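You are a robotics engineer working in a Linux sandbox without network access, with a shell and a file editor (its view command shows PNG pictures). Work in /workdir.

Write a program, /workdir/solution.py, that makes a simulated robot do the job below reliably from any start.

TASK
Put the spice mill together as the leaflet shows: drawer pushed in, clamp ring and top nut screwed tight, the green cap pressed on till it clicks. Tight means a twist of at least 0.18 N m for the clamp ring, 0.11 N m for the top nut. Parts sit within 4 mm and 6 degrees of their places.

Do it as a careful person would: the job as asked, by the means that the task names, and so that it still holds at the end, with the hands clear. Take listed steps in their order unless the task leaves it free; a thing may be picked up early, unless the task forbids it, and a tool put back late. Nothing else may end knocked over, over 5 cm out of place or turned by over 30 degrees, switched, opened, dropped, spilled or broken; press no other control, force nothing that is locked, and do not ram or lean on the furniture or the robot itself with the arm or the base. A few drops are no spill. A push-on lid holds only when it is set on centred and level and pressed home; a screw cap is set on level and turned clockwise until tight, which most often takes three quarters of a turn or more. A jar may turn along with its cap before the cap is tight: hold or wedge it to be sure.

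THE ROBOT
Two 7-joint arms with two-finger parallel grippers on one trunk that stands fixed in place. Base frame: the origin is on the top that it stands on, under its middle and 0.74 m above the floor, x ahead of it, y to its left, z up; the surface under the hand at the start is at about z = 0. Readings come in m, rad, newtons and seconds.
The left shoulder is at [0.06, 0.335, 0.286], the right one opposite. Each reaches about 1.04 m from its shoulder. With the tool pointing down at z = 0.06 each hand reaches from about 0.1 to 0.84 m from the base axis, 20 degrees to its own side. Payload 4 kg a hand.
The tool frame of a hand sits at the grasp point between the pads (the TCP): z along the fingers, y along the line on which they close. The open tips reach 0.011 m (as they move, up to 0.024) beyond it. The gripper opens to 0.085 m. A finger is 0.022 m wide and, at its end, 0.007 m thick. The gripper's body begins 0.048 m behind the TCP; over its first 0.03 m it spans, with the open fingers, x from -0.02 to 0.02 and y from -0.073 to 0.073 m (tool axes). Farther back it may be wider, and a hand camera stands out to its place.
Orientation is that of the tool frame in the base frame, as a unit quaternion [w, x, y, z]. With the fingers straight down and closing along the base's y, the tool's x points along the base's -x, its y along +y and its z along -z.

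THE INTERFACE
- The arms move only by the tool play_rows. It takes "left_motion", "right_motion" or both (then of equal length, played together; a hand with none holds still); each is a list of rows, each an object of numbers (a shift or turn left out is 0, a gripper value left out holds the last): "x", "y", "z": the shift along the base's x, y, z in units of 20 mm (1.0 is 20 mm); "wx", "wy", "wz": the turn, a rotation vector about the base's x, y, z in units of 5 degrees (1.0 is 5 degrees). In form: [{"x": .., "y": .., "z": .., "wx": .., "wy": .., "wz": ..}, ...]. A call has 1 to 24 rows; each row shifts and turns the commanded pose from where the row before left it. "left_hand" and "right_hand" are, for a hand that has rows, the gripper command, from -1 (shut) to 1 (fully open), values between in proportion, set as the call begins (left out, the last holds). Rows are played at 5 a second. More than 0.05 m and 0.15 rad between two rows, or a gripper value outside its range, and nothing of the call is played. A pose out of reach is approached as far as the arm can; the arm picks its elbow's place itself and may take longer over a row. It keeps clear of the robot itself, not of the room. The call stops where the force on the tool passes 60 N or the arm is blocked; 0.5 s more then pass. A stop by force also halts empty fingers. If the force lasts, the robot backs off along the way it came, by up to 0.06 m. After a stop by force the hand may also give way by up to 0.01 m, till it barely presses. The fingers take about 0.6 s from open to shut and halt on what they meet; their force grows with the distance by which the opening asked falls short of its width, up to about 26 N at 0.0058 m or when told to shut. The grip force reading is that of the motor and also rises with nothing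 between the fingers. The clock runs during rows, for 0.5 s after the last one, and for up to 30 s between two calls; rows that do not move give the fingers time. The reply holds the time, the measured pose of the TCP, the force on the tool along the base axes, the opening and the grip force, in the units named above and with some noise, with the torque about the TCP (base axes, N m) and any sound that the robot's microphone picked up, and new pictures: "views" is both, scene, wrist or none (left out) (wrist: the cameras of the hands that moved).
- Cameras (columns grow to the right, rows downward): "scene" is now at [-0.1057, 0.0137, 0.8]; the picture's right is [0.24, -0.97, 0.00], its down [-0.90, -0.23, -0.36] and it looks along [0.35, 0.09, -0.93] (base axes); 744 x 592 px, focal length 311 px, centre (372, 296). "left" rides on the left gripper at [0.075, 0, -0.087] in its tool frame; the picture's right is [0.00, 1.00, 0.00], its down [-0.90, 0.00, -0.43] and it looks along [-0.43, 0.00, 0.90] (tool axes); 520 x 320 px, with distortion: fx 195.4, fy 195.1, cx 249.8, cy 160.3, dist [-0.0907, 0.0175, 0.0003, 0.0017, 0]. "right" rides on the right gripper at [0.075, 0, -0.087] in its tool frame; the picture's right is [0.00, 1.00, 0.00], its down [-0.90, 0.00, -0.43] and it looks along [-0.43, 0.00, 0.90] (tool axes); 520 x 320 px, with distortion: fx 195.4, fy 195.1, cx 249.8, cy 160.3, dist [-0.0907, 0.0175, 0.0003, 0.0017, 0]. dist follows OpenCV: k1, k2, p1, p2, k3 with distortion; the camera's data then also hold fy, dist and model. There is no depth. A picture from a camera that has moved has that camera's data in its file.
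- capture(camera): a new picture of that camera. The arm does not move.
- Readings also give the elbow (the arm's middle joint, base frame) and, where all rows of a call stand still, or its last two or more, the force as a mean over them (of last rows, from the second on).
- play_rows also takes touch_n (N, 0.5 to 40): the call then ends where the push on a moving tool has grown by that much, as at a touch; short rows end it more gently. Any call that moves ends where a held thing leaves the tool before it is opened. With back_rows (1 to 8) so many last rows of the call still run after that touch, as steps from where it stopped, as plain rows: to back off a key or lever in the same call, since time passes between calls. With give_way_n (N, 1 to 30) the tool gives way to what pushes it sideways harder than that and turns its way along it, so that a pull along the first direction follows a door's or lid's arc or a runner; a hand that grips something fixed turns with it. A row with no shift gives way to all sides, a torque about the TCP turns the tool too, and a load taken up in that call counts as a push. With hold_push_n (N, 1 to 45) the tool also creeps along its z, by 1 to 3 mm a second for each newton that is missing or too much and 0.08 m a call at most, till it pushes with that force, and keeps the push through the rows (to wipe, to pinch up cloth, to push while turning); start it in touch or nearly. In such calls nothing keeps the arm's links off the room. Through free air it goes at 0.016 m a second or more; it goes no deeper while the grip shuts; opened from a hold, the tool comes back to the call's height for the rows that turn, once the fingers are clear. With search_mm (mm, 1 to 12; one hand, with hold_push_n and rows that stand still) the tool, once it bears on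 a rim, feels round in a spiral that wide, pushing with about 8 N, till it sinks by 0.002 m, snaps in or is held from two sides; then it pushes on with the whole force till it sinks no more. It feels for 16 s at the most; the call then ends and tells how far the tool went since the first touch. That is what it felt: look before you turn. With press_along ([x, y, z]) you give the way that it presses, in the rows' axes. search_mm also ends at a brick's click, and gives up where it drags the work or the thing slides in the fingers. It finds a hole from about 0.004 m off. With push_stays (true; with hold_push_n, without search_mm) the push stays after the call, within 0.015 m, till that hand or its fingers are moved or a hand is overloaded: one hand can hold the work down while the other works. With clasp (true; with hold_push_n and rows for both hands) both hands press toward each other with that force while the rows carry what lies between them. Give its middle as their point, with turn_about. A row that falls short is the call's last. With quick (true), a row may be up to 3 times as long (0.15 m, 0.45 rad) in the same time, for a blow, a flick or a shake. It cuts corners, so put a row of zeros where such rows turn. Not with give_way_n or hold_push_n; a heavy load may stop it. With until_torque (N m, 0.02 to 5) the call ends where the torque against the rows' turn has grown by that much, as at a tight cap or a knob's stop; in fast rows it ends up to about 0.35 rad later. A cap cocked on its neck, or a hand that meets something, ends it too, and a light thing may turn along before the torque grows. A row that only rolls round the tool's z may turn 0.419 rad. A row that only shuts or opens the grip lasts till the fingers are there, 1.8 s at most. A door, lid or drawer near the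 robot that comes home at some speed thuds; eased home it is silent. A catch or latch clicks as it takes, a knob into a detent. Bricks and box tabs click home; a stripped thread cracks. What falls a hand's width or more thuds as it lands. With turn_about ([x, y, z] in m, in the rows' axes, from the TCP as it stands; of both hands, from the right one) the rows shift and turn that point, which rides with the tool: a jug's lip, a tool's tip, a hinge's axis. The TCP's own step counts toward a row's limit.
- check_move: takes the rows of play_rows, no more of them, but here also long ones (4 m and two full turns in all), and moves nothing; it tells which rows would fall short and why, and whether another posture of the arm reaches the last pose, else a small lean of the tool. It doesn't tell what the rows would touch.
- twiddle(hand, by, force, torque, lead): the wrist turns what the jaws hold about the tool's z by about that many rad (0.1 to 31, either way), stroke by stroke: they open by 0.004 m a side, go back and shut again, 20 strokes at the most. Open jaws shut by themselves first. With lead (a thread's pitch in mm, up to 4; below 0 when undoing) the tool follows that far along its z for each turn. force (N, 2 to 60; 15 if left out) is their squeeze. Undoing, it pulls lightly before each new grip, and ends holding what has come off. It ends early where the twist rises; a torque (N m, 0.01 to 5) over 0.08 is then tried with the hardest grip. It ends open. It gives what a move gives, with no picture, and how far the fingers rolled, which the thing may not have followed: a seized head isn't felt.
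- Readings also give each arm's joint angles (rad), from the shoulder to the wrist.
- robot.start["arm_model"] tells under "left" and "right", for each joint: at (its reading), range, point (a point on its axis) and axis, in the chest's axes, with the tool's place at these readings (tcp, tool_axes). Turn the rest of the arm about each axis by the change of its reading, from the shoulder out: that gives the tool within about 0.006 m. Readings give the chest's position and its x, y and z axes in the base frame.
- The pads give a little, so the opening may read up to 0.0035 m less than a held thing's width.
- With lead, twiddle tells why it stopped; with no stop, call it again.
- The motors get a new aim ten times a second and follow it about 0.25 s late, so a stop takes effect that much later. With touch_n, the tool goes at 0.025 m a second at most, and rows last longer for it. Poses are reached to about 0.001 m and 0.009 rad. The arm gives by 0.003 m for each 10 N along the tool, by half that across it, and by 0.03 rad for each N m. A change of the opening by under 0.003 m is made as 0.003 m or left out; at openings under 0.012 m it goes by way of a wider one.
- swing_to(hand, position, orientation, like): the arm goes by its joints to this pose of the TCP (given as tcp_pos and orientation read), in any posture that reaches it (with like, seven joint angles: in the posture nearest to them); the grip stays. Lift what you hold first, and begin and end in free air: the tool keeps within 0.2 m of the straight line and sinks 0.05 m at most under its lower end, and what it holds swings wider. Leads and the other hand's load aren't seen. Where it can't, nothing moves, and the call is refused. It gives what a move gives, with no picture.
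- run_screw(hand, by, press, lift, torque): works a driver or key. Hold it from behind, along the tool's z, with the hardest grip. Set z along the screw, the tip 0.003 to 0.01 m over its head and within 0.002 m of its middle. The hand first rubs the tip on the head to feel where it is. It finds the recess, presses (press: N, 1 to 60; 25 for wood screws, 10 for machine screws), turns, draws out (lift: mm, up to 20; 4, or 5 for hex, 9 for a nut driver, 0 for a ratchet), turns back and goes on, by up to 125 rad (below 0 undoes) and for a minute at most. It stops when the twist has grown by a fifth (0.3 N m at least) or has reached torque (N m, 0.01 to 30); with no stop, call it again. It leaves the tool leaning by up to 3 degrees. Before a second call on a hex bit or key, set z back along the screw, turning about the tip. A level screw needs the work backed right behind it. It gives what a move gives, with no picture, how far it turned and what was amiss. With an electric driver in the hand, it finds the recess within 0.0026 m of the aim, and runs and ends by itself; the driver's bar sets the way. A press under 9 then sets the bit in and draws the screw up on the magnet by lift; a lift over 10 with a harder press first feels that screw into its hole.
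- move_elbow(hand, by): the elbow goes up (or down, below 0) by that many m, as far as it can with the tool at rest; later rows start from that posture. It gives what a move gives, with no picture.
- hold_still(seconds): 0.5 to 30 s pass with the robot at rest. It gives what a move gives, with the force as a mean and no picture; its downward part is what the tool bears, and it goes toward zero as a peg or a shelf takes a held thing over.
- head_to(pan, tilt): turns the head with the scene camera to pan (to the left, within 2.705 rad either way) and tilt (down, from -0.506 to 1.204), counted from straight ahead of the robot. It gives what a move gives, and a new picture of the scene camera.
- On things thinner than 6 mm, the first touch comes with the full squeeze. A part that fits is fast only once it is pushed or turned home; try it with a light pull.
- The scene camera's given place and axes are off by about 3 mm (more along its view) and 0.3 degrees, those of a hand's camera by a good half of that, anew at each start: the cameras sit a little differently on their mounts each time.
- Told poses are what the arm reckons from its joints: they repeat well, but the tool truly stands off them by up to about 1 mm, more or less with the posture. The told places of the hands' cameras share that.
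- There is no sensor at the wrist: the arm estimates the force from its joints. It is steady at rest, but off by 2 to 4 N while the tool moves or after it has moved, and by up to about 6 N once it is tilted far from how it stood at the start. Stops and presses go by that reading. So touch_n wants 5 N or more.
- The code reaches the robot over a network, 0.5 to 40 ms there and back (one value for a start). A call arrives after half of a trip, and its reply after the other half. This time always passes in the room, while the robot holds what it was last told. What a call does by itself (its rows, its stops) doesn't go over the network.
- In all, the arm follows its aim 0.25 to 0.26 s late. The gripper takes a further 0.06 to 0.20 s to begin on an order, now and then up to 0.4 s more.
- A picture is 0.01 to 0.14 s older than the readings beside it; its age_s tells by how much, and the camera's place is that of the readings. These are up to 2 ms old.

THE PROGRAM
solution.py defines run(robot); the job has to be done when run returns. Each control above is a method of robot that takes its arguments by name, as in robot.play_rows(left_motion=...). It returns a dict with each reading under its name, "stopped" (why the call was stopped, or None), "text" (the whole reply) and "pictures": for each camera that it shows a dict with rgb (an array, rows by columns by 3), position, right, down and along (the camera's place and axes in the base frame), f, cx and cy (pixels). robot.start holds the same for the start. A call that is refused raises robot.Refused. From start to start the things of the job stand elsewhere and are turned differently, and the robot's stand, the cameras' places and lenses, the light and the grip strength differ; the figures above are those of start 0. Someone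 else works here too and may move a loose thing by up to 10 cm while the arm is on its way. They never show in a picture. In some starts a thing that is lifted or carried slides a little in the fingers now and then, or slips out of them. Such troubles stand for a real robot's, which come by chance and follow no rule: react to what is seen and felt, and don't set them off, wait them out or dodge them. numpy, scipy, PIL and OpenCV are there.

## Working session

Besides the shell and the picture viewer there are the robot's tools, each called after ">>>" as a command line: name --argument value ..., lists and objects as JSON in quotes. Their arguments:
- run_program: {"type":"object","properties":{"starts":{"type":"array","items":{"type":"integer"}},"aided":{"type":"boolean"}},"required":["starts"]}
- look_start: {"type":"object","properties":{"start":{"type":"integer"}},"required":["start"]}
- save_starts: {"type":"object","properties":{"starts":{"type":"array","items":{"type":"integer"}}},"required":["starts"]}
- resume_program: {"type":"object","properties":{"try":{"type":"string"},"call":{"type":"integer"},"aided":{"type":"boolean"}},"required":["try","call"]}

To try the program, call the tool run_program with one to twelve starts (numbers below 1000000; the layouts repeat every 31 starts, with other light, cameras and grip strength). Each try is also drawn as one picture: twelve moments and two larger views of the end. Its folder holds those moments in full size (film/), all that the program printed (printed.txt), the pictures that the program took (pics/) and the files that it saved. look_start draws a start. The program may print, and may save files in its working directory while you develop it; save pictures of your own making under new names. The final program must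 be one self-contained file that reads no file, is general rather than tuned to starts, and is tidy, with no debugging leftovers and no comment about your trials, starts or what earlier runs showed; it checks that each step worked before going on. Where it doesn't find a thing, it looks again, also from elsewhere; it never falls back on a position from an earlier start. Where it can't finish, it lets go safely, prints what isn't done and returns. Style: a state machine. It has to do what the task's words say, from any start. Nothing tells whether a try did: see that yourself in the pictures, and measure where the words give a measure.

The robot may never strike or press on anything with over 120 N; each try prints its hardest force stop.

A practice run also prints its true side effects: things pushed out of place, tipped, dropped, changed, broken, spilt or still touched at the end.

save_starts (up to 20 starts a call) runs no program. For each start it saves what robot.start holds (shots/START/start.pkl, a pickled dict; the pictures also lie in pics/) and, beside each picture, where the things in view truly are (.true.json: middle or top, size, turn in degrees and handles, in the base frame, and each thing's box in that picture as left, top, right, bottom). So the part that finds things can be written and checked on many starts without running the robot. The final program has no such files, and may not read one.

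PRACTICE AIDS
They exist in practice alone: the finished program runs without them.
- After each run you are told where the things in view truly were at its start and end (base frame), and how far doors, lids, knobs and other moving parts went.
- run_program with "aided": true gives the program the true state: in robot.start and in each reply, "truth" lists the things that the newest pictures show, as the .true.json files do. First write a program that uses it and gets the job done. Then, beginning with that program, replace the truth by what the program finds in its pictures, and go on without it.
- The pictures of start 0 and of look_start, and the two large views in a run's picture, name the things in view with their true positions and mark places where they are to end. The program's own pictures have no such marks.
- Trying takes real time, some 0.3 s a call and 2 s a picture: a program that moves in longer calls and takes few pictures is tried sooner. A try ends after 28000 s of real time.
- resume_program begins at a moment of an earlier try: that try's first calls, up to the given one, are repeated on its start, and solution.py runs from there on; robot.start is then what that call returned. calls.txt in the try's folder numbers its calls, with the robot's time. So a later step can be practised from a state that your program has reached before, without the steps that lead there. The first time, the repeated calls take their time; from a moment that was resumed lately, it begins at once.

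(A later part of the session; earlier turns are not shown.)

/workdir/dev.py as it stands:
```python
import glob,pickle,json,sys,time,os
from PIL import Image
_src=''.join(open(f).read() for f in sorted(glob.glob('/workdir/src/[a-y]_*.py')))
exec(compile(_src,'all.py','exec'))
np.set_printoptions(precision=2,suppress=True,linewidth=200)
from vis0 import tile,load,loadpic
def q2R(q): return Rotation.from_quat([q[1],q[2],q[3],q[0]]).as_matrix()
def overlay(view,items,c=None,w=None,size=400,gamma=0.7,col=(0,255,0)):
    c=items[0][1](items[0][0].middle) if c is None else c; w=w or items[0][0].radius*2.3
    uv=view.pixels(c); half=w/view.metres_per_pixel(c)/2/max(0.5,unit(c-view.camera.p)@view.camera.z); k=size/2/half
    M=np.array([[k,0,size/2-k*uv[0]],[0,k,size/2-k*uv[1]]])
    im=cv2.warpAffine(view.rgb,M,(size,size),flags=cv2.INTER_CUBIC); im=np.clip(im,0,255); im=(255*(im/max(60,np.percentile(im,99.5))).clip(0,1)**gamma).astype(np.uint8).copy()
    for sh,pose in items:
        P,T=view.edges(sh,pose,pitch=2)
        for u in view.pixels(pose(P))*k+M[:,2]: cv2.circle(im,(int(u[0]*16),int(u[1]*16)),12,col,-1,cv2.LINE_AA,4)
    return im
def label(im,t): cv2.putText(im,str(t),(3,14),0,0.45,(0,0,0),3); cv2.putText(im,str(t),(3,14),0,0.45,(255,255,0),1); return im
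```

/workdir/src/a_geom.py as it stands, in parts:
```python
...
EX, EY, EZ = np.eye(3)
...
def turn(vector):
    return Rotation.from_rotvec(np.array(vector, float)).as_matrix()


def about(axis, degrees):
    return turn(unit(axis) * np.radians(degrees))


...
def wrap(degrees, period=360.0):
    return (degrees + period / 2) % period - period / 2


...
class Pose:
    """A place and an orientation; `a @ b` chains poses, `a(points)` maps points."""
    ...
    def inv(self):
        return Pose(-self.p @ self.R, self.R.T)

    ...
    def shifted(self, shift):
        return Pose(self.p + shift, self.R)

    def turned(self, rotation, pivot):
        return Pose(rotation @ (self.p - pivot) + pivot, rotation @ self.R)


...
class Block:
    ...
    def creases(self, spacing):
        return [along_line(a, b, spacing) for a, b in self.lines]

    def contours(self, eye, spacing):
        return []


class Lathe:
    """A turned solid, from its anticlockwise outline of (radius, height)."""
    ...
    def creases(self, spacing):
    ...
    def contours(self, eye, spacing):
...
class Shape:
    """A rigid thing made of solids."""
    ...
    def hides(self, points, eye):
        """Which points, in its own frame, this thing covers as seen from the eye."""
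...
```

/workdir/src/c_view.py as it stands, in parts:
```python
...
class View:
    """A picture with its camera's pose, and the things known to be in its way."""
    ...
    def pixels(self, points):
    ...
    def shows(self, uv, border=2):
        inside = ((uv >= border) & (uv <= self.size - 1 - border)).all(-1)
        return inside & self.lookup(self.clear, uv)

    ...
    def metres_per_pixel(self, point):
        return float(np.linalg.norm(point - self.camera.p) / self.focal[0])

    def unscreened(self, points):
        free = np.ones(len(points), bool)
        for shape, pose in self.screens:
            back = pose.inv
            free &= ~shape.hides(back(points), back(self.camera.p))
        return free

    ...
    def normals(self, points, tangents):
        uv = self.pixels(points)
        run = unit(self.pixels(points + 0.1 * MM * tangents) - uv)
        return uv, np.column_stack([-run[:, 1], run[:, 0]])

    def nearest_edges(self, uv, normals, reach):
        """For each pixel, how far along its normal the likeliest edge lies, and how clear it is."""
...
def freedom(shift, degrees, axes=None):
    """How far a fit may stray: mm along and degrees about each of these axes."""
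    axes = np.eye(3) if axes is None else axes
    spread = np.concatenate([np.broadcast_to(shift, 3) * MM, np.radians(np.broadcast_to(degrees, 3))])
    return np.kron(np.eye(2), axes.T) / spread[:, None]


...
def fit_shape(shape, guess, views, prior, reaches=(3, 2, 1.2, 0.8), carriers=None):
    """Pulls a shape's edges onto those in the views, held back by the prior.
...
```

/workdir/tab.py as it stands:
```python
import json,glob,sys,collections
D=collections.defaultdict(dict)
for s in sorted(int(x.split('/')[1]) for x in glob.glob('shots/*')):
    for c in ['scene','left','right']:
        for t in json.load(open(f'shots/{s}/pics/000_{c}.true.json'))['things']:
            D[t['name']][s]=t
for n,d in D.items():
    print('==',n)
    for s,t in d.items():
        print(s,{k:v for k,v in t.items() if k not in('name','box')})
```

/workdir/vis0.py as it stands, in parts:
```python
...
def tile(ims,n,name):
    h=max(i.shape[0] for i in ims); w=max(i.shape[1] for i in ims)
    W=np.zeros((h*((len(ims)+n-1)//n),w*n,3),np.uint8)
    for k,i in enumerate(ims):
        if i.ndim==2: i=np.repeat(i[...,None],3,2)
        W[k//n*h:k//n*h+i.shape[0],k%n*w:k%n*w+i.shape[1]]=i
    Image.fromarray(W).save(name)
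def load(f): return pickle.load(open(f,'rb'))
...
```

View /workdir/start0/pics/000_scene.png

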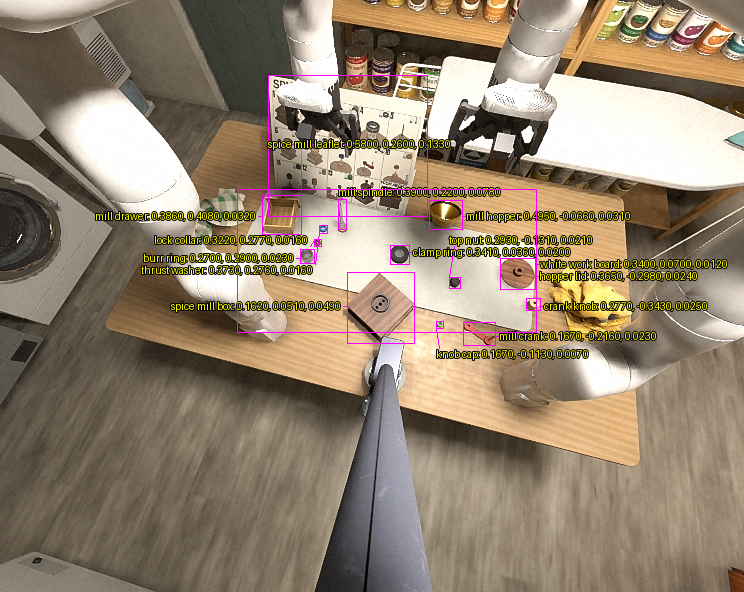

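```bash
cd /workdir && python3 tab.py | cut -c1-170 | grep -v '^==' -c; python3 - <<'E'
import json
for s in [0,7]:
    d=json.load(open(f'shots/{s}/pics/000_scene.true.json'))
    for t in d['things']: print({k:v for k,v in t.items() if k!='box'})
    print([k for k in d])
E
cat ex5.py; ls runs/00[567]*; ls pics
```

```text
248
{'name': 'spice mill box', 'centre': [0.162, 0.051, 0.049], 'size': [0.128, 0.128, 0.082], 'yaw': -30.0, 'tilt': 6, 'foot_top_z': [0.0, 0.099]}
{'name': 'mill drawer', 'centre': [0.386, 0.408, 0.032], 'size': [0.098, 0.121, 0.04], 'yaw': 101.0, 'tilt': 0, 'foot_top_z': [0.012, 0.052]}
{'name': 'burr ring', 'centre': [0.27, 0.29, 0.023], 'size': [0.036, 0.036, 0.022], 'yaw': -90.0, 'tilt': 0, 'foot_top_z': [0.012, 0.034]}
{'name': 'mill spindle', 'centre': [0.39, 0.22, 0.078], 'size': [0.023, 0.023, 0.131], 'yaw': -90.0, 'tilt': 0, 'foot_top_z': [0.012, 0.143]}
{'name': 'mill hopper', 'centre': [0.495, -0.066, 0.031], 'size': [0.094, 0.093, 0.046], 'yaw': -64.0, 'tilt': 18, 'foot_top_z': [-0.01, 0.072]}
{'name': 'hopper lid', 'centre': [0.365, -0.298, 0.024], 'size': [0.096, 0.096, 0.024], 'yaw': -90.0, 'tilt': 0, 'foot_top_z': [0.012, 0.036]}
{'name': 'thrust washer', 'centre': [0.373, 0.276, 0.016], 'size': [0.024, 0.024, 0.008], 'yaw': -100.0, 'tilt': 0, 'foot_top_z': [0.012, 0.02]}
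{'name': 'mill crank', 'centre': [0.167, -0.216, 0.023], 'size': [0.083, 0.023, 0.046], 'yaw': -114.0, 'tilt': 0, 'foot_top_z': [0.0, 0.046]}
{'name': 'lock collar', 'centre': [0.322, 0.277, 0.016], 'size': [0.02, 0.02, 0.008], 'yaw': -84.0, 'tilt': 0, 'foot_top_z': [0.012, 0.02]}
{'name': 'crank knob', 'centre': [0.277, -0.343, 0.025], 'size': [0.026, 0.026, 0.026], 'yaw': 23.0, 'tilt': 0, 'foot_top_z': [0.012, 0.038]}
{'name': 'clamp ring', 'centre': [0.341, 0.036, 0.02], 'size': [0.054, 0.054, 0.016], 'yaw': -147.0, 'tilt': 0, 'foot_top_z': [0.012, 0.028]}
{'name': 'top nut', 'centre': [0.293, -0.131, 0.021], 'size': [0.028, 0.028, 0.017], 'yaw': -63.0, 'tilt': 0, 'foot_top_z': [0.012, 0.029]}
{'name': 'knob cap', 'centre': [0.167, -0.113, 0.007], 'size': [0.016, 0.016, 0.013], 'yaw': 119.0, 'tilt': 180, 'foot_top_z': [0.0, 0.013]}
{'name': 'spice mill leaflet', 'centre': [0.58, 0.26, 0.133], 'size': [0.42, 0.193, 0.265], 'yaw': -90.0, 'tilt': 0, 'foot_top_z': [0.0, 0.265]}
{'name': 'white work board', 'centre': [0.34, 0.07, 0.012], 'size': [0.84, 0.28, 0.023], 'yaw': -90.0, 'tilt': 0, 'foot_top_z': [0.0, 0.023]}
['time_s', 'things']
{'name': 'spice mill box', 'centre': [0.308, 0.111, 0.053], 'size': [0.128, 0.128, 0.082], 'yaw': -144.0, 'tilt': 0, 'foot_top_z': [0.012, 0.094]}
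{'name': 'mill drawer', 'centre': [0.246, 0.526, 0.032], 'size': [0.098, 0.121, 0.04], 'yaw': -59.0, 'tilt': 0, 'foot_top_z': [0.012, 0.052]}
{'name': 'burr ring', 'centre': [0.27, 0.39, 0.023], 'size': [0.036, 0.036, 0.022], 'yaw': -90.0, 'tilt': 0, 'foot_top_z': [0.012, 0.034]}
{'name': 'mill spindle', 'centre': [0.39, 0.32, 0.078], 'size': [0.023, 0.023, 0.131], 'yaw': -90.0, 'tilt': 0, 'foot_top_z': [0.012, 0.143]}
{'name': 'mill hopper', 'centre': [0.467, -0.034, 0.035], 'size': [0.094, 0.093, 0.046], 'yaw': -176.0, 'tilt': 0, 'foot_top_z': [0.012, 0.058]}
{'name': 'hopper lid', 'centre': [0.365, -0.198, 0.024], 'size': [0.096, 0.096, 0.024], 'yaw': -90.0, 'tilt': 0, 'foot_top_z': [0.012, 0.036]}
{'name': 'thrust washer', 'centre': [0.455, 0.321, 0.016], 'size': [0.024, 0.024, 0.008], 'yaw': 176.0, 'tilt': 0, 'foot_top_z': [0.012, 0.02]}
{'name': 'mill crank', 'centre': [0.168, -0.042, 0.03], 'size': [0.083, 0.023, 0.046], 'yaw': -177.0, 'tilt': 10, 'foot_top_z': [0.0, 0.06]}
{'name': 'lock collar', 'centre': [0.181, 0.41, 0.004], 'size': [0.02, 0.02, 0.008], 'yaw': -135.0, 'tilt': 0, 'foot_top_z': [0.0, 0.008]}
{'name': 'crank knob', 'centre': [0.17, -0.122, 0.013], 'size': [0.026, 0.026, 0.026], 'yaw': -114.0, 'tilt': 0, 'foot_top_z': [0.0, 0.026]}
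{'name': 'clamp ring', 'centre': [0.206, 0.293, 0.02], 'size': [0.054, 0.054, 0.016], 'yaw': -60.0, 'tilt': 0, 'foot_top_z': [0.012, 0.028]}
{'name': 'top nut', 'centre': [0.258, -0.213, 0.021], 'size': [0.028, 0.028, 0.017], 'yaw': -110.0, 'tilt': 0, 'foot_top_z': [0.012, 0.029]}
{'name': 'knob cap', 'centre': [0.222, -0.158, 0.019], 'size': [0.016, 0.016, 0.013], 'yaw': 131.0, 'tilt': 0, 'foot_top_z': [0.012, 0.025]}
{'name': 'spice mill leaflet', 'centre': [0.58, 0.36, 0.133], 'size': [0.42, 0.193, 0.265], 'yaw': -90.0, 'tilt': 0, 'foot_top_z': [0.0, 0.265]}
{'name': 'white work board', 'centre': [0.34, 0.17, 0.012], 'size': [0.84, 0.28, 0.023], 'yaw': -90.0, 'tilt': 0, 'foot_top_z': [0.0, 0.023]}
['time_s', 'things']
def run(robot):
    t0=time.time()
    b=B(robot); T={}
    for t in robot.start['truth']: T[t['name']]=t
    A={h:Arm(robot.start['arm_model'][h],np.array(robot.start['chest position'])) for h in('left','right')}
    seed=[0,0.3,0,1.8,0,1.0,0]
    def swing(h,p,R):
        q,e=A[h].ik(np.array(p,float),R,seed)
        print(h,np.round(q,2),round(e,4))
        b.o=robot.swing_to(hand=h,position=[float(x) for x in p],orientation=R2q(R),like=[float(x) for x in np.clip(q,-3.05,3.05)])
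    def look(h,c,az,pitch,el,dist,tag,up=0.3,below=True):
        a=np.array([np.cos(np.radians(az)),np.sin(np.radians(az)),0]); Z=np.array([0,0,1.])
        z=a*np.cos(np.radians(pitch))-Z*np.sin(np.radians(pitch))
        x=-a*np.sin(np.radians(pitch))-Z*np.cos(np.radians(pitch))
        R=frame(z,x if below else -x)
        cam=np.array(c)-dist*(a*np.cos(np.radians(el))-Z*np.sin(np.radians(el)))
        p=cam-R@CAM
        if up: swing(h,[p[0],p[1],max(up,p[2])],R)
        b.move(h,p,R); b.show(h,tag); b.snap(h,tag)
        if up: b.move(h,[p[0],p[1],max(up,p[2])],R)
    C=lambda n:np.array(T[n]['centre'])
    bx=C('spice mill box')
    if abs(bx[1]-0.215)<0.01:
        swing('right',[0.3,-0.35,0.35],Rz(-90)@R0)
        look('left',bx+[0,0,0.035],-81,80,90,0.11,'box0')
        look('left',C('mill drawer'),-92,90,90,0.15,'dr0')
        look('left',C('mill drawer'),-92,70,50,0.2,'dr1')
        look('left',C('mill spindle')+[0,0,0.065],-60,75,80,0.09,'sp0')
        swing('left',[0.3,0.45,0.35],Rz(90)@R0)
        look('right',bx+[0,0,0.0],99,60,30,0.2,'box1')
        look('right',bx+[0,0,0.035],99,50,40,0.09,'box2')
        look('right',C('mill crank')+[0,0,-0.01],115,70,80,0.08,'cr0')
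        look('right',C('mill crank')+[0,0,-0.01],25,55,40,0.09,'cr1')
    elif abs(bx[1]-0.111)<0.01:
        swing('right',[0.3,-0.35,0.35],Rz(-90)@R0)
        look('left',C('mill spindle')+[0,0,0.05],-60,40,10,0.07,'sp1',up=0.35)
        look('left',C('mill spindle')+[0,0,0.05],-80,45,45,0.06,'sp2',up=0.35)
        look('left',C('mill drawer'),31,70,50,0.2,'dr2')
        swing('left',[0.3,0.45,0.35],Rz(90)@R0)
        look('right',C('mill hopper'),70,55,25,0.17,'ho0')
        look('right',C('mill hopper'),70,85,90,0.13,'ho1')
        look('right',C('hopper lid'),40,55,35,0.12,'lid0')
        look('right',C('hopper lid'),40,75,85,0.08,'lid1')
    else:
        look('right',C('knob cap'),60,55,55,0.06,'cap0')
        look('right',C('knob cap'),60,70,82,0.07,'cap1')
    print(time.time()-t0,b.o['time'])
runs/005_start0:
burr0.pkl
burr1.pkl
burr2.pkl
burr3.pkl
calls.txt
collar0.pkl
collar1.pkl
collar2.pkl
collar3.pkl
film
film.png
pics
printed.txt
solution.py
spindle0.pkl
spindle1.pkl
spindle2.pkl
spindle3.pkl
washer0.pkl
washer1.pkl
washer2.pkl
washer3.pkl

runs/006_start11:
burr0.pkl
burr1.pkl
burr2.pkl
burr3.pkl
calls.txt
clamp0.pkl
clamp1.pkl
clamp2.pkl
clamp3.pkl
film
film.png
pics
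printed.txt
solution.py
spindle0.pkl
spindle1.pkl
spindle2.pkl
spindle3.pkl

runs/006_start13:
calls.txt
crank0.pkl
crank1.pkl
crank2.pkl
crank3.pkl
film
film.png
knob0.pkl
knob1.pkl
knob2.pkl
knob3.pkl
lid0.pkl
lid1.pkl
lid2.pkl
lid3.pkl
nut0.pkl
nut1.pkl
nut2.pkl
nut3.pkl
pics
printed.txt
solution.py

runs/007_start0:
calls.txt
cap0.pkl
cap1.pkl
film
film.png
pics
printed.txt
solution.py

runs/007_start11:
box0.pkl
box1.pkl
box2.pkl
calls.txt
cr0.pkl
cr1.pkl
dr0.pkl
dr1.pkl
film
film.png
pics
printed.txt
solution.py
sp0.pkl

runs/007_start7:
calls.txt
dr2.pkl
film
film.png
ho0.pkl
ho1.pkl
lid0.pkl
lid1.pkl
pics
printed.txt
solution.py
sp1.pkl
sp2.pkl
a.png
all.png
b.png
c.png
```

```bash
cd /workdir && cat > src/b_parts.py <<'E'


# ----------------------------------------------------------------------------
# The mill's parts, each with its origin under its axis
# ----------------------------------------------------------------------------


def ring(bore, radius, height):
    return Shape(Lathe([(bore, 0), (radius, 0), (radius, height), (bore, height)]))


BOX = Shape(Block((-64, 64), (-64, 64), (0, 8)), Block((-64, 64), (-64, 64), (58, 70)),
            Block((-58, -46), (-58, 58), (8, 58)), Block((46, 58), (-58, 58), (8, 58)),
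            Block((-58, 58), (46, 58), (8, 58)),
            Lathe([(18.5, 70), (22.5, 70), (22.5, 82), (18.5, 82)]))
DRAWER = Shape(Block((-49, 49), (-46, -38), (0, 40)), Block((-43, 43), (-38, 60), (0, 4)),
               Block((-43, -39), (-38, 60), (0, 36)), Block((39, 43), (-38, 60), (0, 36)),
               Block((-43, 43), (56, 60), (0, 36)),
               Lathe([(0, 0), (3.5, 0), (3.5, 6), (7, 8), (7, 12), (4, 14), (0, 14)], (0, -46, 20), -EY))
BURR = ring(14, 18, 22)
CLAMP = Shape(Lathe([(23, 0), (27, 0), (27, 16), (15, 16), (15, 12), (23, 12)]))
SPINDLE = Shape(Lathe([(0, 0), (3, 0), (3, 10), (11.5, 10), (11.5, 14), (5.5, 34), (5.5, 104), (4, 104), (4, 114),
                       (3, 114), (3, 131), (0, 131)]))
HOPPER = Shape(Lathe([(15, 0), (30, 0), (30, 8), (47, 38), (47, 46), (45, 46), (45, 38), (15, 8)]))
LID = Shape(Lathe([(5.5, 0), (44, 0), (44, 5), (48, 5), (48, 12), (12, 16), (12, 24), (5.5, 24)]))
WASHER = ring(5.5, 12, 8)
CRANK = Shape(Lathe([(4, 0), (11.5, 0), (11.5, 10), (4, 10)]), Block((8, 62), (-7, 7), (0, 10)),
              Lathe([(0, 0), (9.5, 0), (9.5, 10), (3, 10), (3, 46), (0, 46)], (62, 0, 0)))
COLLAR = ring(3.5, 10, 8)
NUT = Shape(Lathe([(3, 0), (14, 0), (14, 14), (11, 17), (0, 17), (0, 12), (3, 12)]))
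KNOB = Shape(Lathe([(4, 0), (9, 0), (13, 8), (13, 20), (9, 26), (4, 26)]))
CAP = Shape(Lathe([(3, 0), (8, 0), (8, 11), (6, 13), (0, 13), (0, 9), (3, 9)]))
E
cat > dv1.py <<'E'
from dev import *
def crops(files,c,w,size=400):
    out=[]
    for f in files:
        o=load(f); p=o[0] if isinstance(o,tuple) else o
        v=View(p); out.append(label(overlay(v,[],np.array(c),w,size),f.split('/')[-1]))
    return out
def TR(s):
    T={}
    for c in ['scene','left','right']:
        for t in json.load(open(f'shots/{s}/pics/000_{c}.true.json'))['things']: T[t['name']]=t
    return T
if __name__=='__main__':
    T=TR(11); T7=TR(7)
    ims=crops([f'runs/007_start11/box{i}.pkl' for i in range(3)],T['spice mill box']['centre'],0.2,500)+crops([f'runs/007_start11/dr{i}.pkl' for i in range(2)],T['mill drawer']['centre'],0.17,500)+crops(['runs/007_start7/dr2.pkl'],T7['mill drawer']['centre'],0.17,500)
    tile(ims,3,'pics/a.png')
E
python3 dv1.py
```

```text
(no output)
```

View /workdir/pics/a.png

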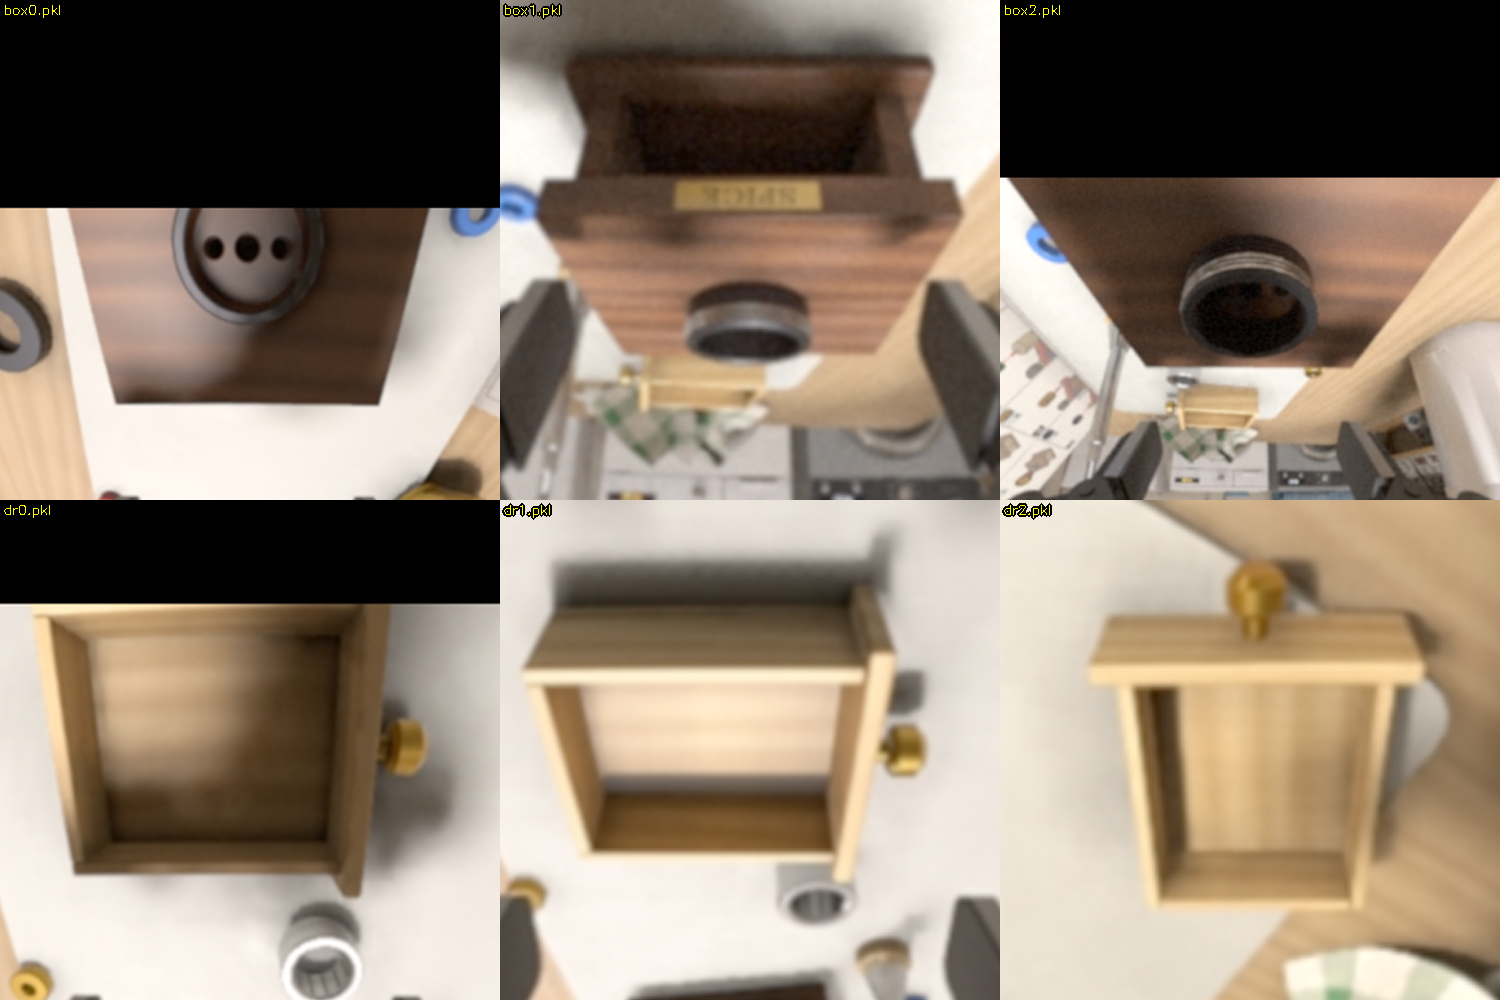

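```bash
cd /workdir && cat > fitdim.py <<'E'
from dv1 import *
def tpose(t,shape,extra=None):
    R=about(EZ,t['yaw'])
    return Pose(np.array(t['centre'])-R@shape.middle,R)
def getview(f):
    o=load(f); p=o[0] if isinstance(o,tuple) else o
    v=View(p); v.name=f.split('/')[-2][4:]+'/'+f.split('/')[-1][:-4]; v.o=o[1] if isinstance(o,tuple) else None
    return v
def alledges(shape,eye,sp):
    pieces=[pc for s in shape.solids for pc in s.creases(sp)]+[c for s in shape.solids for c in s.contours(eye,sp)]
    return [np.vstack(x) for x in zip(*pieces)]
def fitdims(make,par,free,groups,reaches=(4,3,3,2,2,1.5,1.2,1,1,0.8),sig=3.0,viewfree=0.5,posefree=(2,2,0.5,0.3,0.3,3)):
    """groups: list of [pose, views]; each view gets own small offset"""
    par=dict(par); p0=dict(par); nv=sum(len(g[1]) for g in groups)
    N=len(free)+6*len(groups)+6*nv
    g0=[g[0] for g in groups]; off=np.zeros((nv,6)); acc=np.zeros((len(groups),6))
    for reach in reaches:
        sh=make(**par); shs=[make(**{**par,k:par[k]+0.003}) for k in free]
        A=[];b=[];w=[];vi=0
        for gi,(pose,views) in enumerate(groups):
            for v in views:
                ps=pose.turned(turn(off[vi,3:]),v.camera.p).shifted(off[vi,:3]); v.ps=ps
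                eye=ps.inv(v.camera.p); sp=2.03*v.metres_per_pixel(ps(sh.middle))
                P,T=alledges(sh,eye,sp); keep=~sh.hides(P,eye)&v.shows(v.pixels(ps(P)))&v.unscreened(ps(P))
                X=ps(P[keep]); uv,n=v.normals(X,T[keep]@ps.R.T)
                if len(X)<4: vi+=1; continue
                gap,cl=v.nearest_edges(uv,n,reach)
                pull=np.column_stack([((v.pixels(X+1e-4*a)-uv)*n).sum(1) for a in np.eye(3)])/1e-4
                J=np.zeros((len(X),N))
                for k,s2 in enumerate(shs):
                    P2,_=alledges(s2,eye,sp)
                    if len(P2)==len(P): J[:,k]=(((P2-P)[keep]@ps.R.T)*pull).sum(1)/0.003
                c=len(free)+6*gi; J[:,c:c+3]=pull; J[:,c+3:c+6]=np.cross(X-pose.p,pull)
                c=len(free)+6*len(groups)+6*vi; J[:,c:c+3]=pull; J[:,c+3:c+6]=np.cross(X-v.camera.p,pull)
                A.append(J);b.append(gap);w.append(cl);vi+=1
        A=np.vstack(A);b=np.concatenate(b);w=np.concatenate(w)
        sd=np.concatenate([[sig]*len(free),np.tile(np.array(posefree)*[1e-3,1e-3,1e-3,.0175,.0175,.0175],len(groups)),np.tile(viewfree*np.array([1e-3]*3+[.004]*3),nv)])
        cur=np.concatenate([[par[k]-p0[k] for k in free],acc.ravel(),off.ravel()])
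        x=np.zeros(N)
        for _ in range(4):
            t=0.25*w/(1+((b-A@x)/(0.6*reach))**2)**2
            H=A.T@(A*t[:,None])+np.diag(sd**-2.); x=np.linalg.solve(H,A.T@(t*b)-cur/sd**2)
        for k,f in enumerate(free): par[f]+=x[k]
        for gi,g in enumerate(groups):
            s=x[len(free)+6*gi:][:6]; acc[gi]+=s; g[0]=g[0].turned(turn(s[3:]),g[0].p).shifted(s[:3])
        off+=x[len(free)+6*len(groups):].reshape(-1,6)
    C=np.sqrt(np.diag(np.linalg.inv(H)))
    print({k:f'{par[k]:.1f}±{C[i]:.1f}' for i,k in enumerate(free)})
    for gi in range(len(groups)): print('pose moved',acc[gi,:3]*1e3,np.degrees(acc[gi,3:]))
    return par,make(**par)
def show(sh,groups,name,n=4,size=400,w=None):
    tile([label(overlay(v,[(sh,v.ps)],size=size,w=w),v.name) for g in groups for v in g[1]],n,name)
E
cat > t.py <<'E'
from fitdim import *
def box(B=64,bh=8,Tp=64,t0=58,t1=70,W=56,w=46,F=56,Bk=56,ro=22.5,ri=18.5,h=82,fl=60,bk=46):
    return Shape(Block((-B,B),(-B,B),(0,bh)),Block((-Tp,Tp),(-Tp,Tp),(t0,t1)),Block((-W,-w),(-F,Bk),(bh,t0)),Block((w,W),(-F,Bk),(bh,t0)),Block((-W,W),(bk,Bk),(bh,t0)),Lathe([(ri,t1),(ro,t1),(ro,h),(ri,h)]))
par=dict(B=64,bh=8,Tp=60,t0=56,t1=70,W=56,w=44,F=56,Bk=56,ro=22.5,ri=18.5,h=82,fl=60,bk=46)
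G=[]
G.append([tpose(TR(11)['spice mill box'],BOX),[getview(f'runs/007_start11/box{i}.pkl') for i in range(3)]])
for s in (5,7):
    G.append([tpose(TR(s)['spice mill box'],BOX),[getview(f'runs/008_start{s}/cal{i}{h}.pkl') for h in('left','right') for i in (0,1,3)]+[getview(f'runs/008_start{s}/{n}.pkl') for n in ('sv1left','sv2left','sv3left','sv0right','sv1right','sv2right')]])
for g in G:
    g[1]=[v for v in g[1] if v.shows(v.pixels(g[0](BOX.middle)),30)] 
par,sh=fitdims(box,par,['B','bh','Tp','t0','t1','W','w','F','Bk','ro','ri','h'],G)
G2=[[G[0][0],G[0][1]],[G[1][0],G[1][1][::2]],[G[2][0],G[2][1][::2]]]
show(sh,G2,'pics/a.png',4)
E
time python3 t.py
```

```text
{'B': '63.4±0.2', 'bh': '7.3±0.6', 'Tp': '59.4±0.1', 't0': '51.7±0.6', 't1': '66.0±0.4', 'W': '54.0±0.7', 'w': '43.7±0.5', 'F': '53.6±1.3', 'Bk': '57.5±0.4', 'ro': '22.1±0.1', 'ri': '18.6±0.1', 'h': '82.4±0.4'}
pose moved [ 0.42  0.21 -0.53] [-0.2  -0.05 -0.37]
pose moved [-0.35  0.69 -0.65] [-0.03 -0.14  0.47]
pose moved [-0.69 -0.37  0.87] [-0.13 -0.04 -0.14]
real	0m6.261s
user	0m7.521s
sys	0m0.142s
```

View /workdir/pics/a.png

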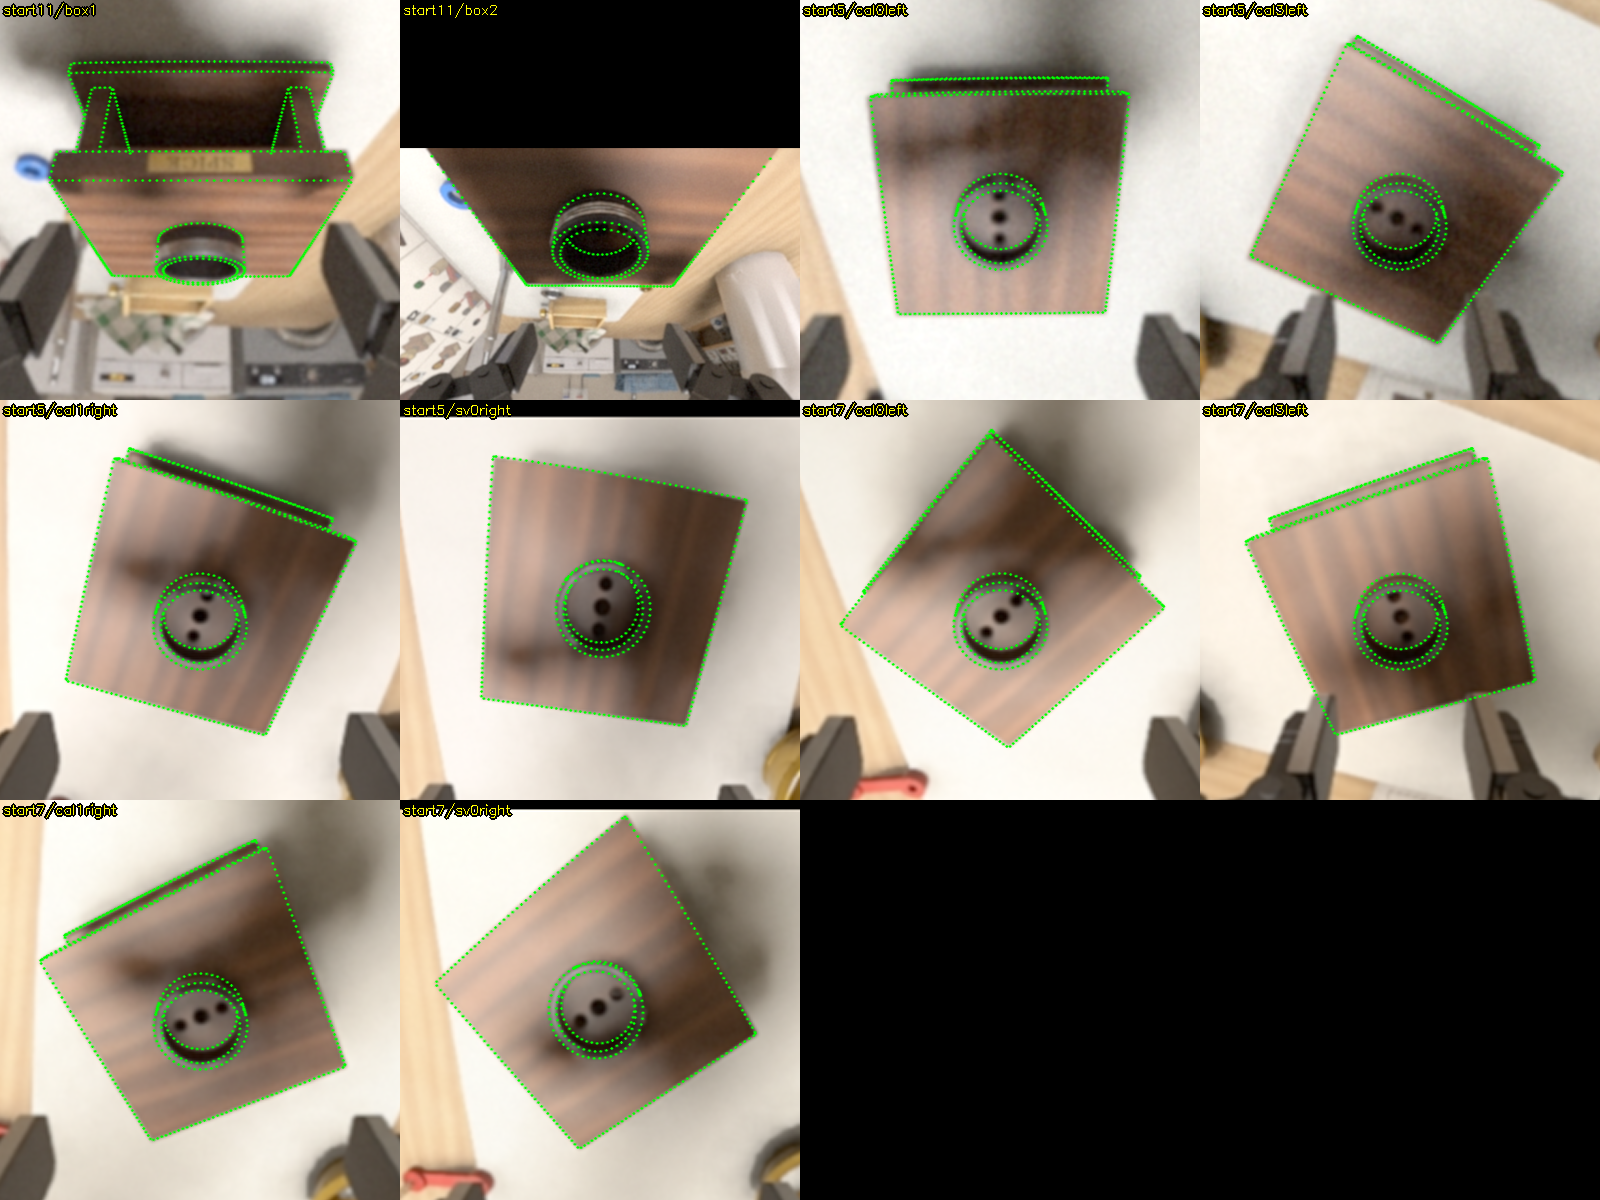

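```bash
cd /workdir && cat > t.py <<'E'
from fitdim import *
import fitdim
def box(B=64,bh=8,Tp=64,t0=58,t1=70,W=56,w=46,F=56,Bk=56,ro=22.5,ri=18.5,h=82,fl=60,bk=46):
    return Shape(Block((-B,B),(-B,B),(0,bh)),Block((-Tp,Tp),(-Tp,Tp),(t0,t1)),Block((-W,-w),(-F,Bk),(bh,t0)),Block((w,W),(-F,Bk),(bh,t0)),Block((-W,W),(bk,Bk),(bh,t0)),Lathe([(ri,t1),(ro,t1),(ro,h),(ri,h)]))
for gam in (1,1.5,2.2):
  for ss in (11,5,7):
    par=dict(B=64,bh=8,Tp=60,t0=52,t1=66,W=55,w=44,F=55,Bk=55,ro=22.5,ri=18.5,h=82,fl=60,bk=46)
    G=[]
    if ss==11: G.append([tpose(TR(11)['spice mill box'],BOX),[getview(f'runs/007_start11/box{i}.pkl') for i in range(3)]])
    else:
      s=ss
      G.append([tpose(TR(s)['spice mill box'],BOX),[getview(f'runs/008_start{s}/cal{i}{h}.pkl') for h in('left','right') for i in (0,1,3)]+[getview(f'runs/008_start{s}/{n}.pkl') for n in ('sv1left','sv2left','sv3left','sv0right','sv1right','sv2right')]])
    for g in G:
        g[1]=[v for v in g[1] if v.shows(v.pixels(g[0](BOX.middle)),10)] 
        for v in g[1]:
            raw=load('runs/00%d_'%(7 if ss==11 else 8)+v.name+'.pkl'); raw=(raw[0] if isinstance(raw,tuple) else raw)['rgb']
            v.rgb=cv2.GaussianBlur(255*(raw.astype(np.float32)/255)**gam,(0,0),0.6)
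    print(gam,ss,end=' ')
    par,sh=fitdims(box,par,['B','Tp','t1','ro','ri']+(['W','w','F','t0','bh'] if ss==11 else []),G,reaches=(2,2,1.5,1,1,.8))
E
time python3 t.py; python3 - <<'E'
import numpy as np
from vis0 import *
for f,uv in (('runs/008_start5/cal0left.pkl',0),('runs/008_start7/cal0left.pkl',0),('runs/008_start7/cal0right.pkl',0),('runs/008_start5/cal0right.pkl',0)):
    im=load(f)[0]['rgb'].astype(float).mean(2)
    row=im[140]; k=np.argmin(np.diff(row[100:260]))+100
    print(np.round(row[k-6:k+8]))
E
```

```text
1 11 {'B': '63.8±0.4', 'Tp': '60.7±0.3', 't1': '64.1±0.3', 'ro': '22.6±0.2', 'ri': '19.1±0.2', 'W': '54.0±0.7', 'w': '43.7±0.5', 'F': '53.8±1.4', 't0': '51.7±0.6', 'bh': '6.7±0.6'}
pose moved [-0.    0.21 -0.18] [-0.27 -0.22 -0.38]
1 5 {'B': '62.8±0.2', 'Tp': '59.0±0.2', 't1': '66.3±0.6', 'ro': '22.1±0.2', 'ri': '18.6±0.2'}
pose moved [-0.38  0.72 -0.12] [-0.06 -0.13  0.47]
1 7 {'B': '63.8±0.2', 'Tp': '59.9±0.2', 't1': '66.3±0.5', 'ro': '22.4±0.1', 'ri': '18.9±0.2'}
pose moved [-0.74 -0.31  0.13] [-0.16 -0.06 -0.15]
1.5 11 {'B': '63.9±0.4', 'Tp': '60.6±0.3', 't1': '64.3±0.3', 'ro': '22.6±0.2', 'ri': '19.5±0.4', 'W': '54.2±0.8', 'w': '43.7±0.7', 'F': '54.0±1.7', 't0': '51.1±0.5', 'bh': '7.1±0.6'}
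pose moved [ 0.05  0.13 -0.2 ] [-0.23 -0.24 -0.37]
1.5 5 {'B': '63.1±0.2', 'Tp': '59.1±0.2', 't1': '66.1±0.6', 'ro': '22.2±0.2', 'ri': '18.6±0.2'}
pose moved [-0.28  0.76 -0.05] [-0.05 -0.21  0.47]
1.5 7 {'B': '64.0±0.2', 'Tp': '60.0±0.2', 't1': '66.1±0.5', 'ro': '22.4±0.2', 'ri': '18.8±0.2'}
pose moved [-0.7  -0.25  0.22] [-0.07 -0.07 -0.16]
2.2 11 {'B': '63.5±0.4', 'Tp': '60.0±0.3', 't1': '65.1±0.3', 'ro': '22.2±0.2', 'ri': '20.9±0.3', 'W': '53.7±1.1', 'w': '43.4±1.0', 'F': '54.2±2.4', 't0': '51.7±0.5', 'bh': '8.4±0.6'}
pose moved [ 0.57 -0.79 -0.34] [-0.08 -0.17 -0.38]
2.2 5 {'B': '63.3±0.2', 'Tp': '59.1±0.2', 't1': '66.2±0.6', 'ro': '22.3±0.2', 'ri': '18.7±0.2'}
pose moved [-0.23  0.76 -0.04] [-0.01 -0.21  0.49]
2.2 7 {'B': '64.2±0.2', 'Tp': '60.0±0.2', 't1': '66.1±0.6', 'ro': '22.6±0.2', 'ri': '18.8±0.2'}
pose moved [-0.56 -0.12  0.24] [ 0.04 -0.12 -0.17]
[204. 203. 203. 210. 211. 200. 170. 131. 120. 128. 132. 135. 133. 130.]
[143. 144. 143. 143. 143. 142. 125.  78.  71. 106. 115. 103.  98. 112.]
[220. 219. 220. 219. 223. 217. 188. 149. 124. 120. 126. 129. 129. 131.]
[193. 190. 187. 188. 187. 182. 151. 113. 110. 112. 112. 113. 114. 113.]
real	0m6.966s
user	0m12.629s
sys	0m0.123s
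```

```bash
cd /workdir && python3 - <<'E'
from dv1 import *
import collections
D=collections.defaultdict(collections.Counter)
for s in range(16):
    for n,t in TR(s).items(): D[n][tuple(t['size'])]+=1
for n,c in D.items(): print(n,dict(c))
for s in range(16):
    print(s,[ [round(json.load(open(f'shots/{s}/pics/000_{c}.json'))[k],1) for k in ('f','cx','cy')] for c in ('scene','left','right')])
E
cat > t.py <<'E'
from fitdim import *
BX=Shape(Block((-64,64),(-64,64),(0,8)),Block((-60,60),(-60,60),(52,66)),Block((-55,-43.5),(-55,55),(8,52)),Block((43.5,55),(-55,55),(8,52)),Block((-55,55),(44,55),(8,52)),Lathe([(18.7,66),(22.5,66),(22.5,82),(18.7,82)]))
for s in (5,7):
  t=tpose(TR(s)['spice mill box'],BX); print(s,t.p*1e3,t.yaw)
  for h in ('left','right'):
    for i in range(7):
        v=getview(f'runs/008_start{s}/cal{i}{h}.pkl')
        f=fit_shape(BX,t,[v],freedom(10,[.2,.2,5]))
        print(h,i,(f.pose.p-t.p)*1e3,'cam frame',(f.pose.p-t.p)@v.camera.R*1e3,round(wrap(f.pose.yaw-t.yaw),2),round(f.support,2))
E
python3 t.py
```

```text
5 [328. 116.  12.] -98.999999999901
left 0 [-1.83  0.24  0.27] cam frame [-1.85  0.17 -0.22] 0.65 0.74
left 1 [-0.61  2.76 -0.17] cam frame [-2.77  0.45  0.4 ] 0.61 0.76
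left 2 [2.56 1.49 0.06] cam frame [-2.79  0.92  0.36] 0.71 0.71
left 3 [ 1.62 -1.51  0.09] cam frame [-1.98  0.92  0.34] 0.66 0.71
left 4 [ 1.96 -1.4   0.06] cam frame [-2.    1.24  0.52] 0.69 0.68
left 5 [1.33 2.46 0.36] cam frame [-2.74  0.63 -0.11] 0.58 0.76
left 6 [-2.14  0.23 -0.08] cam frame [-2.15  0.08  0.12] 0.47 0.7
right 0 [ 0.64  0.58 -3.44] cam frame [ 0.62 -0.9   3.38] 0.43 0.79
right 1 [-1.16 -0.76 -3.84] cam frame [-1.25 -1.15  3.71] 0.38 0.79
right 2 [-2.02  1.03 -3.39] cam frame [-1.63 -0.05  3.74] 0.4 0.81
right 3 [-0.72  2.   -3.21] cam frame [-0.35  0.52  3.8 ] 0.58 0.81
right 4 [-0.61  2.04 -3.26] cam frame [-0.46  0.48  3.83] 0.46 0.78
right 5 [-1.77 -0.09 -3.33] cam frame [-1.48 -0.55  3.42] 0.29 0.74
right 6 [ 0.37  0.4  -3.18] cam frame [ 0.4  -1.05  3.03] 0.39 0.8
7 [308. 111.  12.] -143.999999999856
left 0 [-0.17 -1.96 -1.33] cam frame [0.25 1.19 2.04] -0.07 0.79
left 1 [-2.27 -1.3  -0.92] cam frame [1.41 1.6  1.77] -0.15 0.86
left 2 [-1.84  1.31 -1.67] cam frame [1.65 0.68 2.17] -0.13 0.77
left 3 [ 0.6   1.21 -1.62] cam frame [0.97 0.16 1.86] -0.12 0.78
left 4 [ 0.69  1.19 -1.44] cam frame [0.93 0.3  1.73] -0.16 0.76
left 5 [-2.94  0.6  -1.82] cam frame [1.54 1.53 2.76] -0.14 0.75
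left 6 [-0.25 -1.77 -1.3 ] cam frame [0.13 1.05 1.94] 0.01 0.76
right 0 [-2.07  0.38  0.89] cam frame [ 0.41 -1.48 -1.69] -0.19 0.76
right 1 [-0.03  0.43  0.68] cam frame [ 0.05 -0.09 -0.79] -0.09 0.82
right 2 [-0.04 -0.71  0.68] cam frame [ 0.65  0.56 -0.49] -0.09 0.76
right 3 [-0.7  -1.34  0.92] cam frame [ 1.29 -0.31 -1.17] -0.01 0.74
right 4 [-0.82 -1.27  1.07] cam frame [ 1.36 -0.13 -1.25] -0.08 0.72
right 5 [-0.35 -0.08  0.78] cam frame [-0.27  0.55 -0.6 ] -0.12 0.72
right 6 [-1.73  0.12  0.91] cam frame [ 0.16 -1.17 -1.56] -0.23 0.77Traceback (most recent call last):
  File "<stdin>", line 5, in <module>
KeyError: 'size'
```

```bash
cd /workdir && cat > t.py <<'E'
from fitdim import *
def grp(s,name,files,shape,R=None):
    t=TR(s)[name]; p=tpose(t,shape)
    if R is not None: p=Pose(np.array(t['centre'])-R@shape.middle,R)
    print(name,s,t['tilt'],t['size'])
    return [p,[getview(f) for f in files]]
ims=[]
def do(make,par,free,G,pf=(1,1,.3,.3,.3,3),**k):
    par,sh=fitdims(make,par,free,G,viewfree=2,posefree=pf,reaches=(6,4,3,3,2,2,1.5,1.2,1,1,0.8),**k)
    for g in G:
        for v in g[1]: ims.append(label(overlay(v,[(sh,v.ps)],size=260,w=sh.radius*2.6),v.name))
    return par
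do(lambda b:ring(b,12,8),dict(b=5.5),['b'],[grp(0,'thrust washer',[f'runs/005_start0/washer{i}.pkl' for i in range(4)],WASHER)])
do(lambda b:ring(b,10,8),dict(b=3.5),['b'],[grp(0,'lock collar',[f'runs/005_start0/collar{i}.pkl' for i in range(4)],COLLAR)])
do(lambda b:ring(b,18,22),dict(b=14),['b'],[grp(11,'burr ring',[f'runs/006_start11/burr{i}.pkl' for i in range(4)],BURR)])
do(lambda b,t:Shape(Lathe([(23,0),(27,0),(27,16),(b,16),(b,t),(23,t)])),dict(b=15,t=12),['b','t'],[grp(11,'clamp ring',[f'runs/006_start11/clamp{i}.pkl' for i in range(4)],CLAMP)])
do(lambda a,b:Shape(Lathe([(3, 0), (14, 0), (14, a), (b, 17), (0, 17), (0, 12), (3, 12)])),dict(a=14,b=11),['a','b'],[grp(13,'top nut',[f'runs/006_start13/nut{i}.pkl' for i in range(4)],NUT)])
do(lambda b,r0,z0,z1,r1:Shape(Lathe([(b,0),(r0,0),(13,z0),(13,z1),(r1,26),(b,26)])),dict(b=4,r0=9,z0=8,z1=20,r1=9),['b','r0','z0','z1','r1'],[grp(13,'crank knob',[f'runs/006_start13/knob{i}.pkl' for i in range(4)],KNOB)])
tile(ims,6,'pics/a.png')
E
python3 t.py
```

```text
thrust washer 0 0 [0.024, 0.024, 0.008]
{'b': '6.2±0.3'}
pose moved [-0.13 -0.08 -0.02] [-0.  0.  0.]
lock collar 0 0 [0.02, 0.02, 0.008]
{'b': '3.5±0.5'}
pose moved [-0.29 -0.07 -0.03] [0. 0. 0.]
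burr ring 11 0 [0.036, 0.036, 0.022]
{'b': '14.4±0.3'}
pose moved [0.12 0.09 0.01] [0.   0.01 0.01]
clamp ring 11 0 [0.054, 0.054, 0.016]
{'b': '14.9±0.3', 't': '13.2±1.3'}
pose moved [ 0.5   0.37 -0.02] [-0.01 -0.    0.01]
top nut 13 0 [0.028, 0.028, 0.017]
{'a': '11.5±0.8', 'b': '9.9±0.3'}
pose moved [-0.19  0.1  -0.02] [-0.   -0.01  0.  ]
crank knob 13 0 [0.026, 0.026, 0.026]
{'b': '4.2±0.3', 'r0': '12.6±0.4', 'z0': '8.0±2.2', 'z1': '21.7±1.5', 'r1': '12.0±0.3'}
pose moved [-0.39  0.15  0.  ] [ 0.01 -0.03  0.  ]
```

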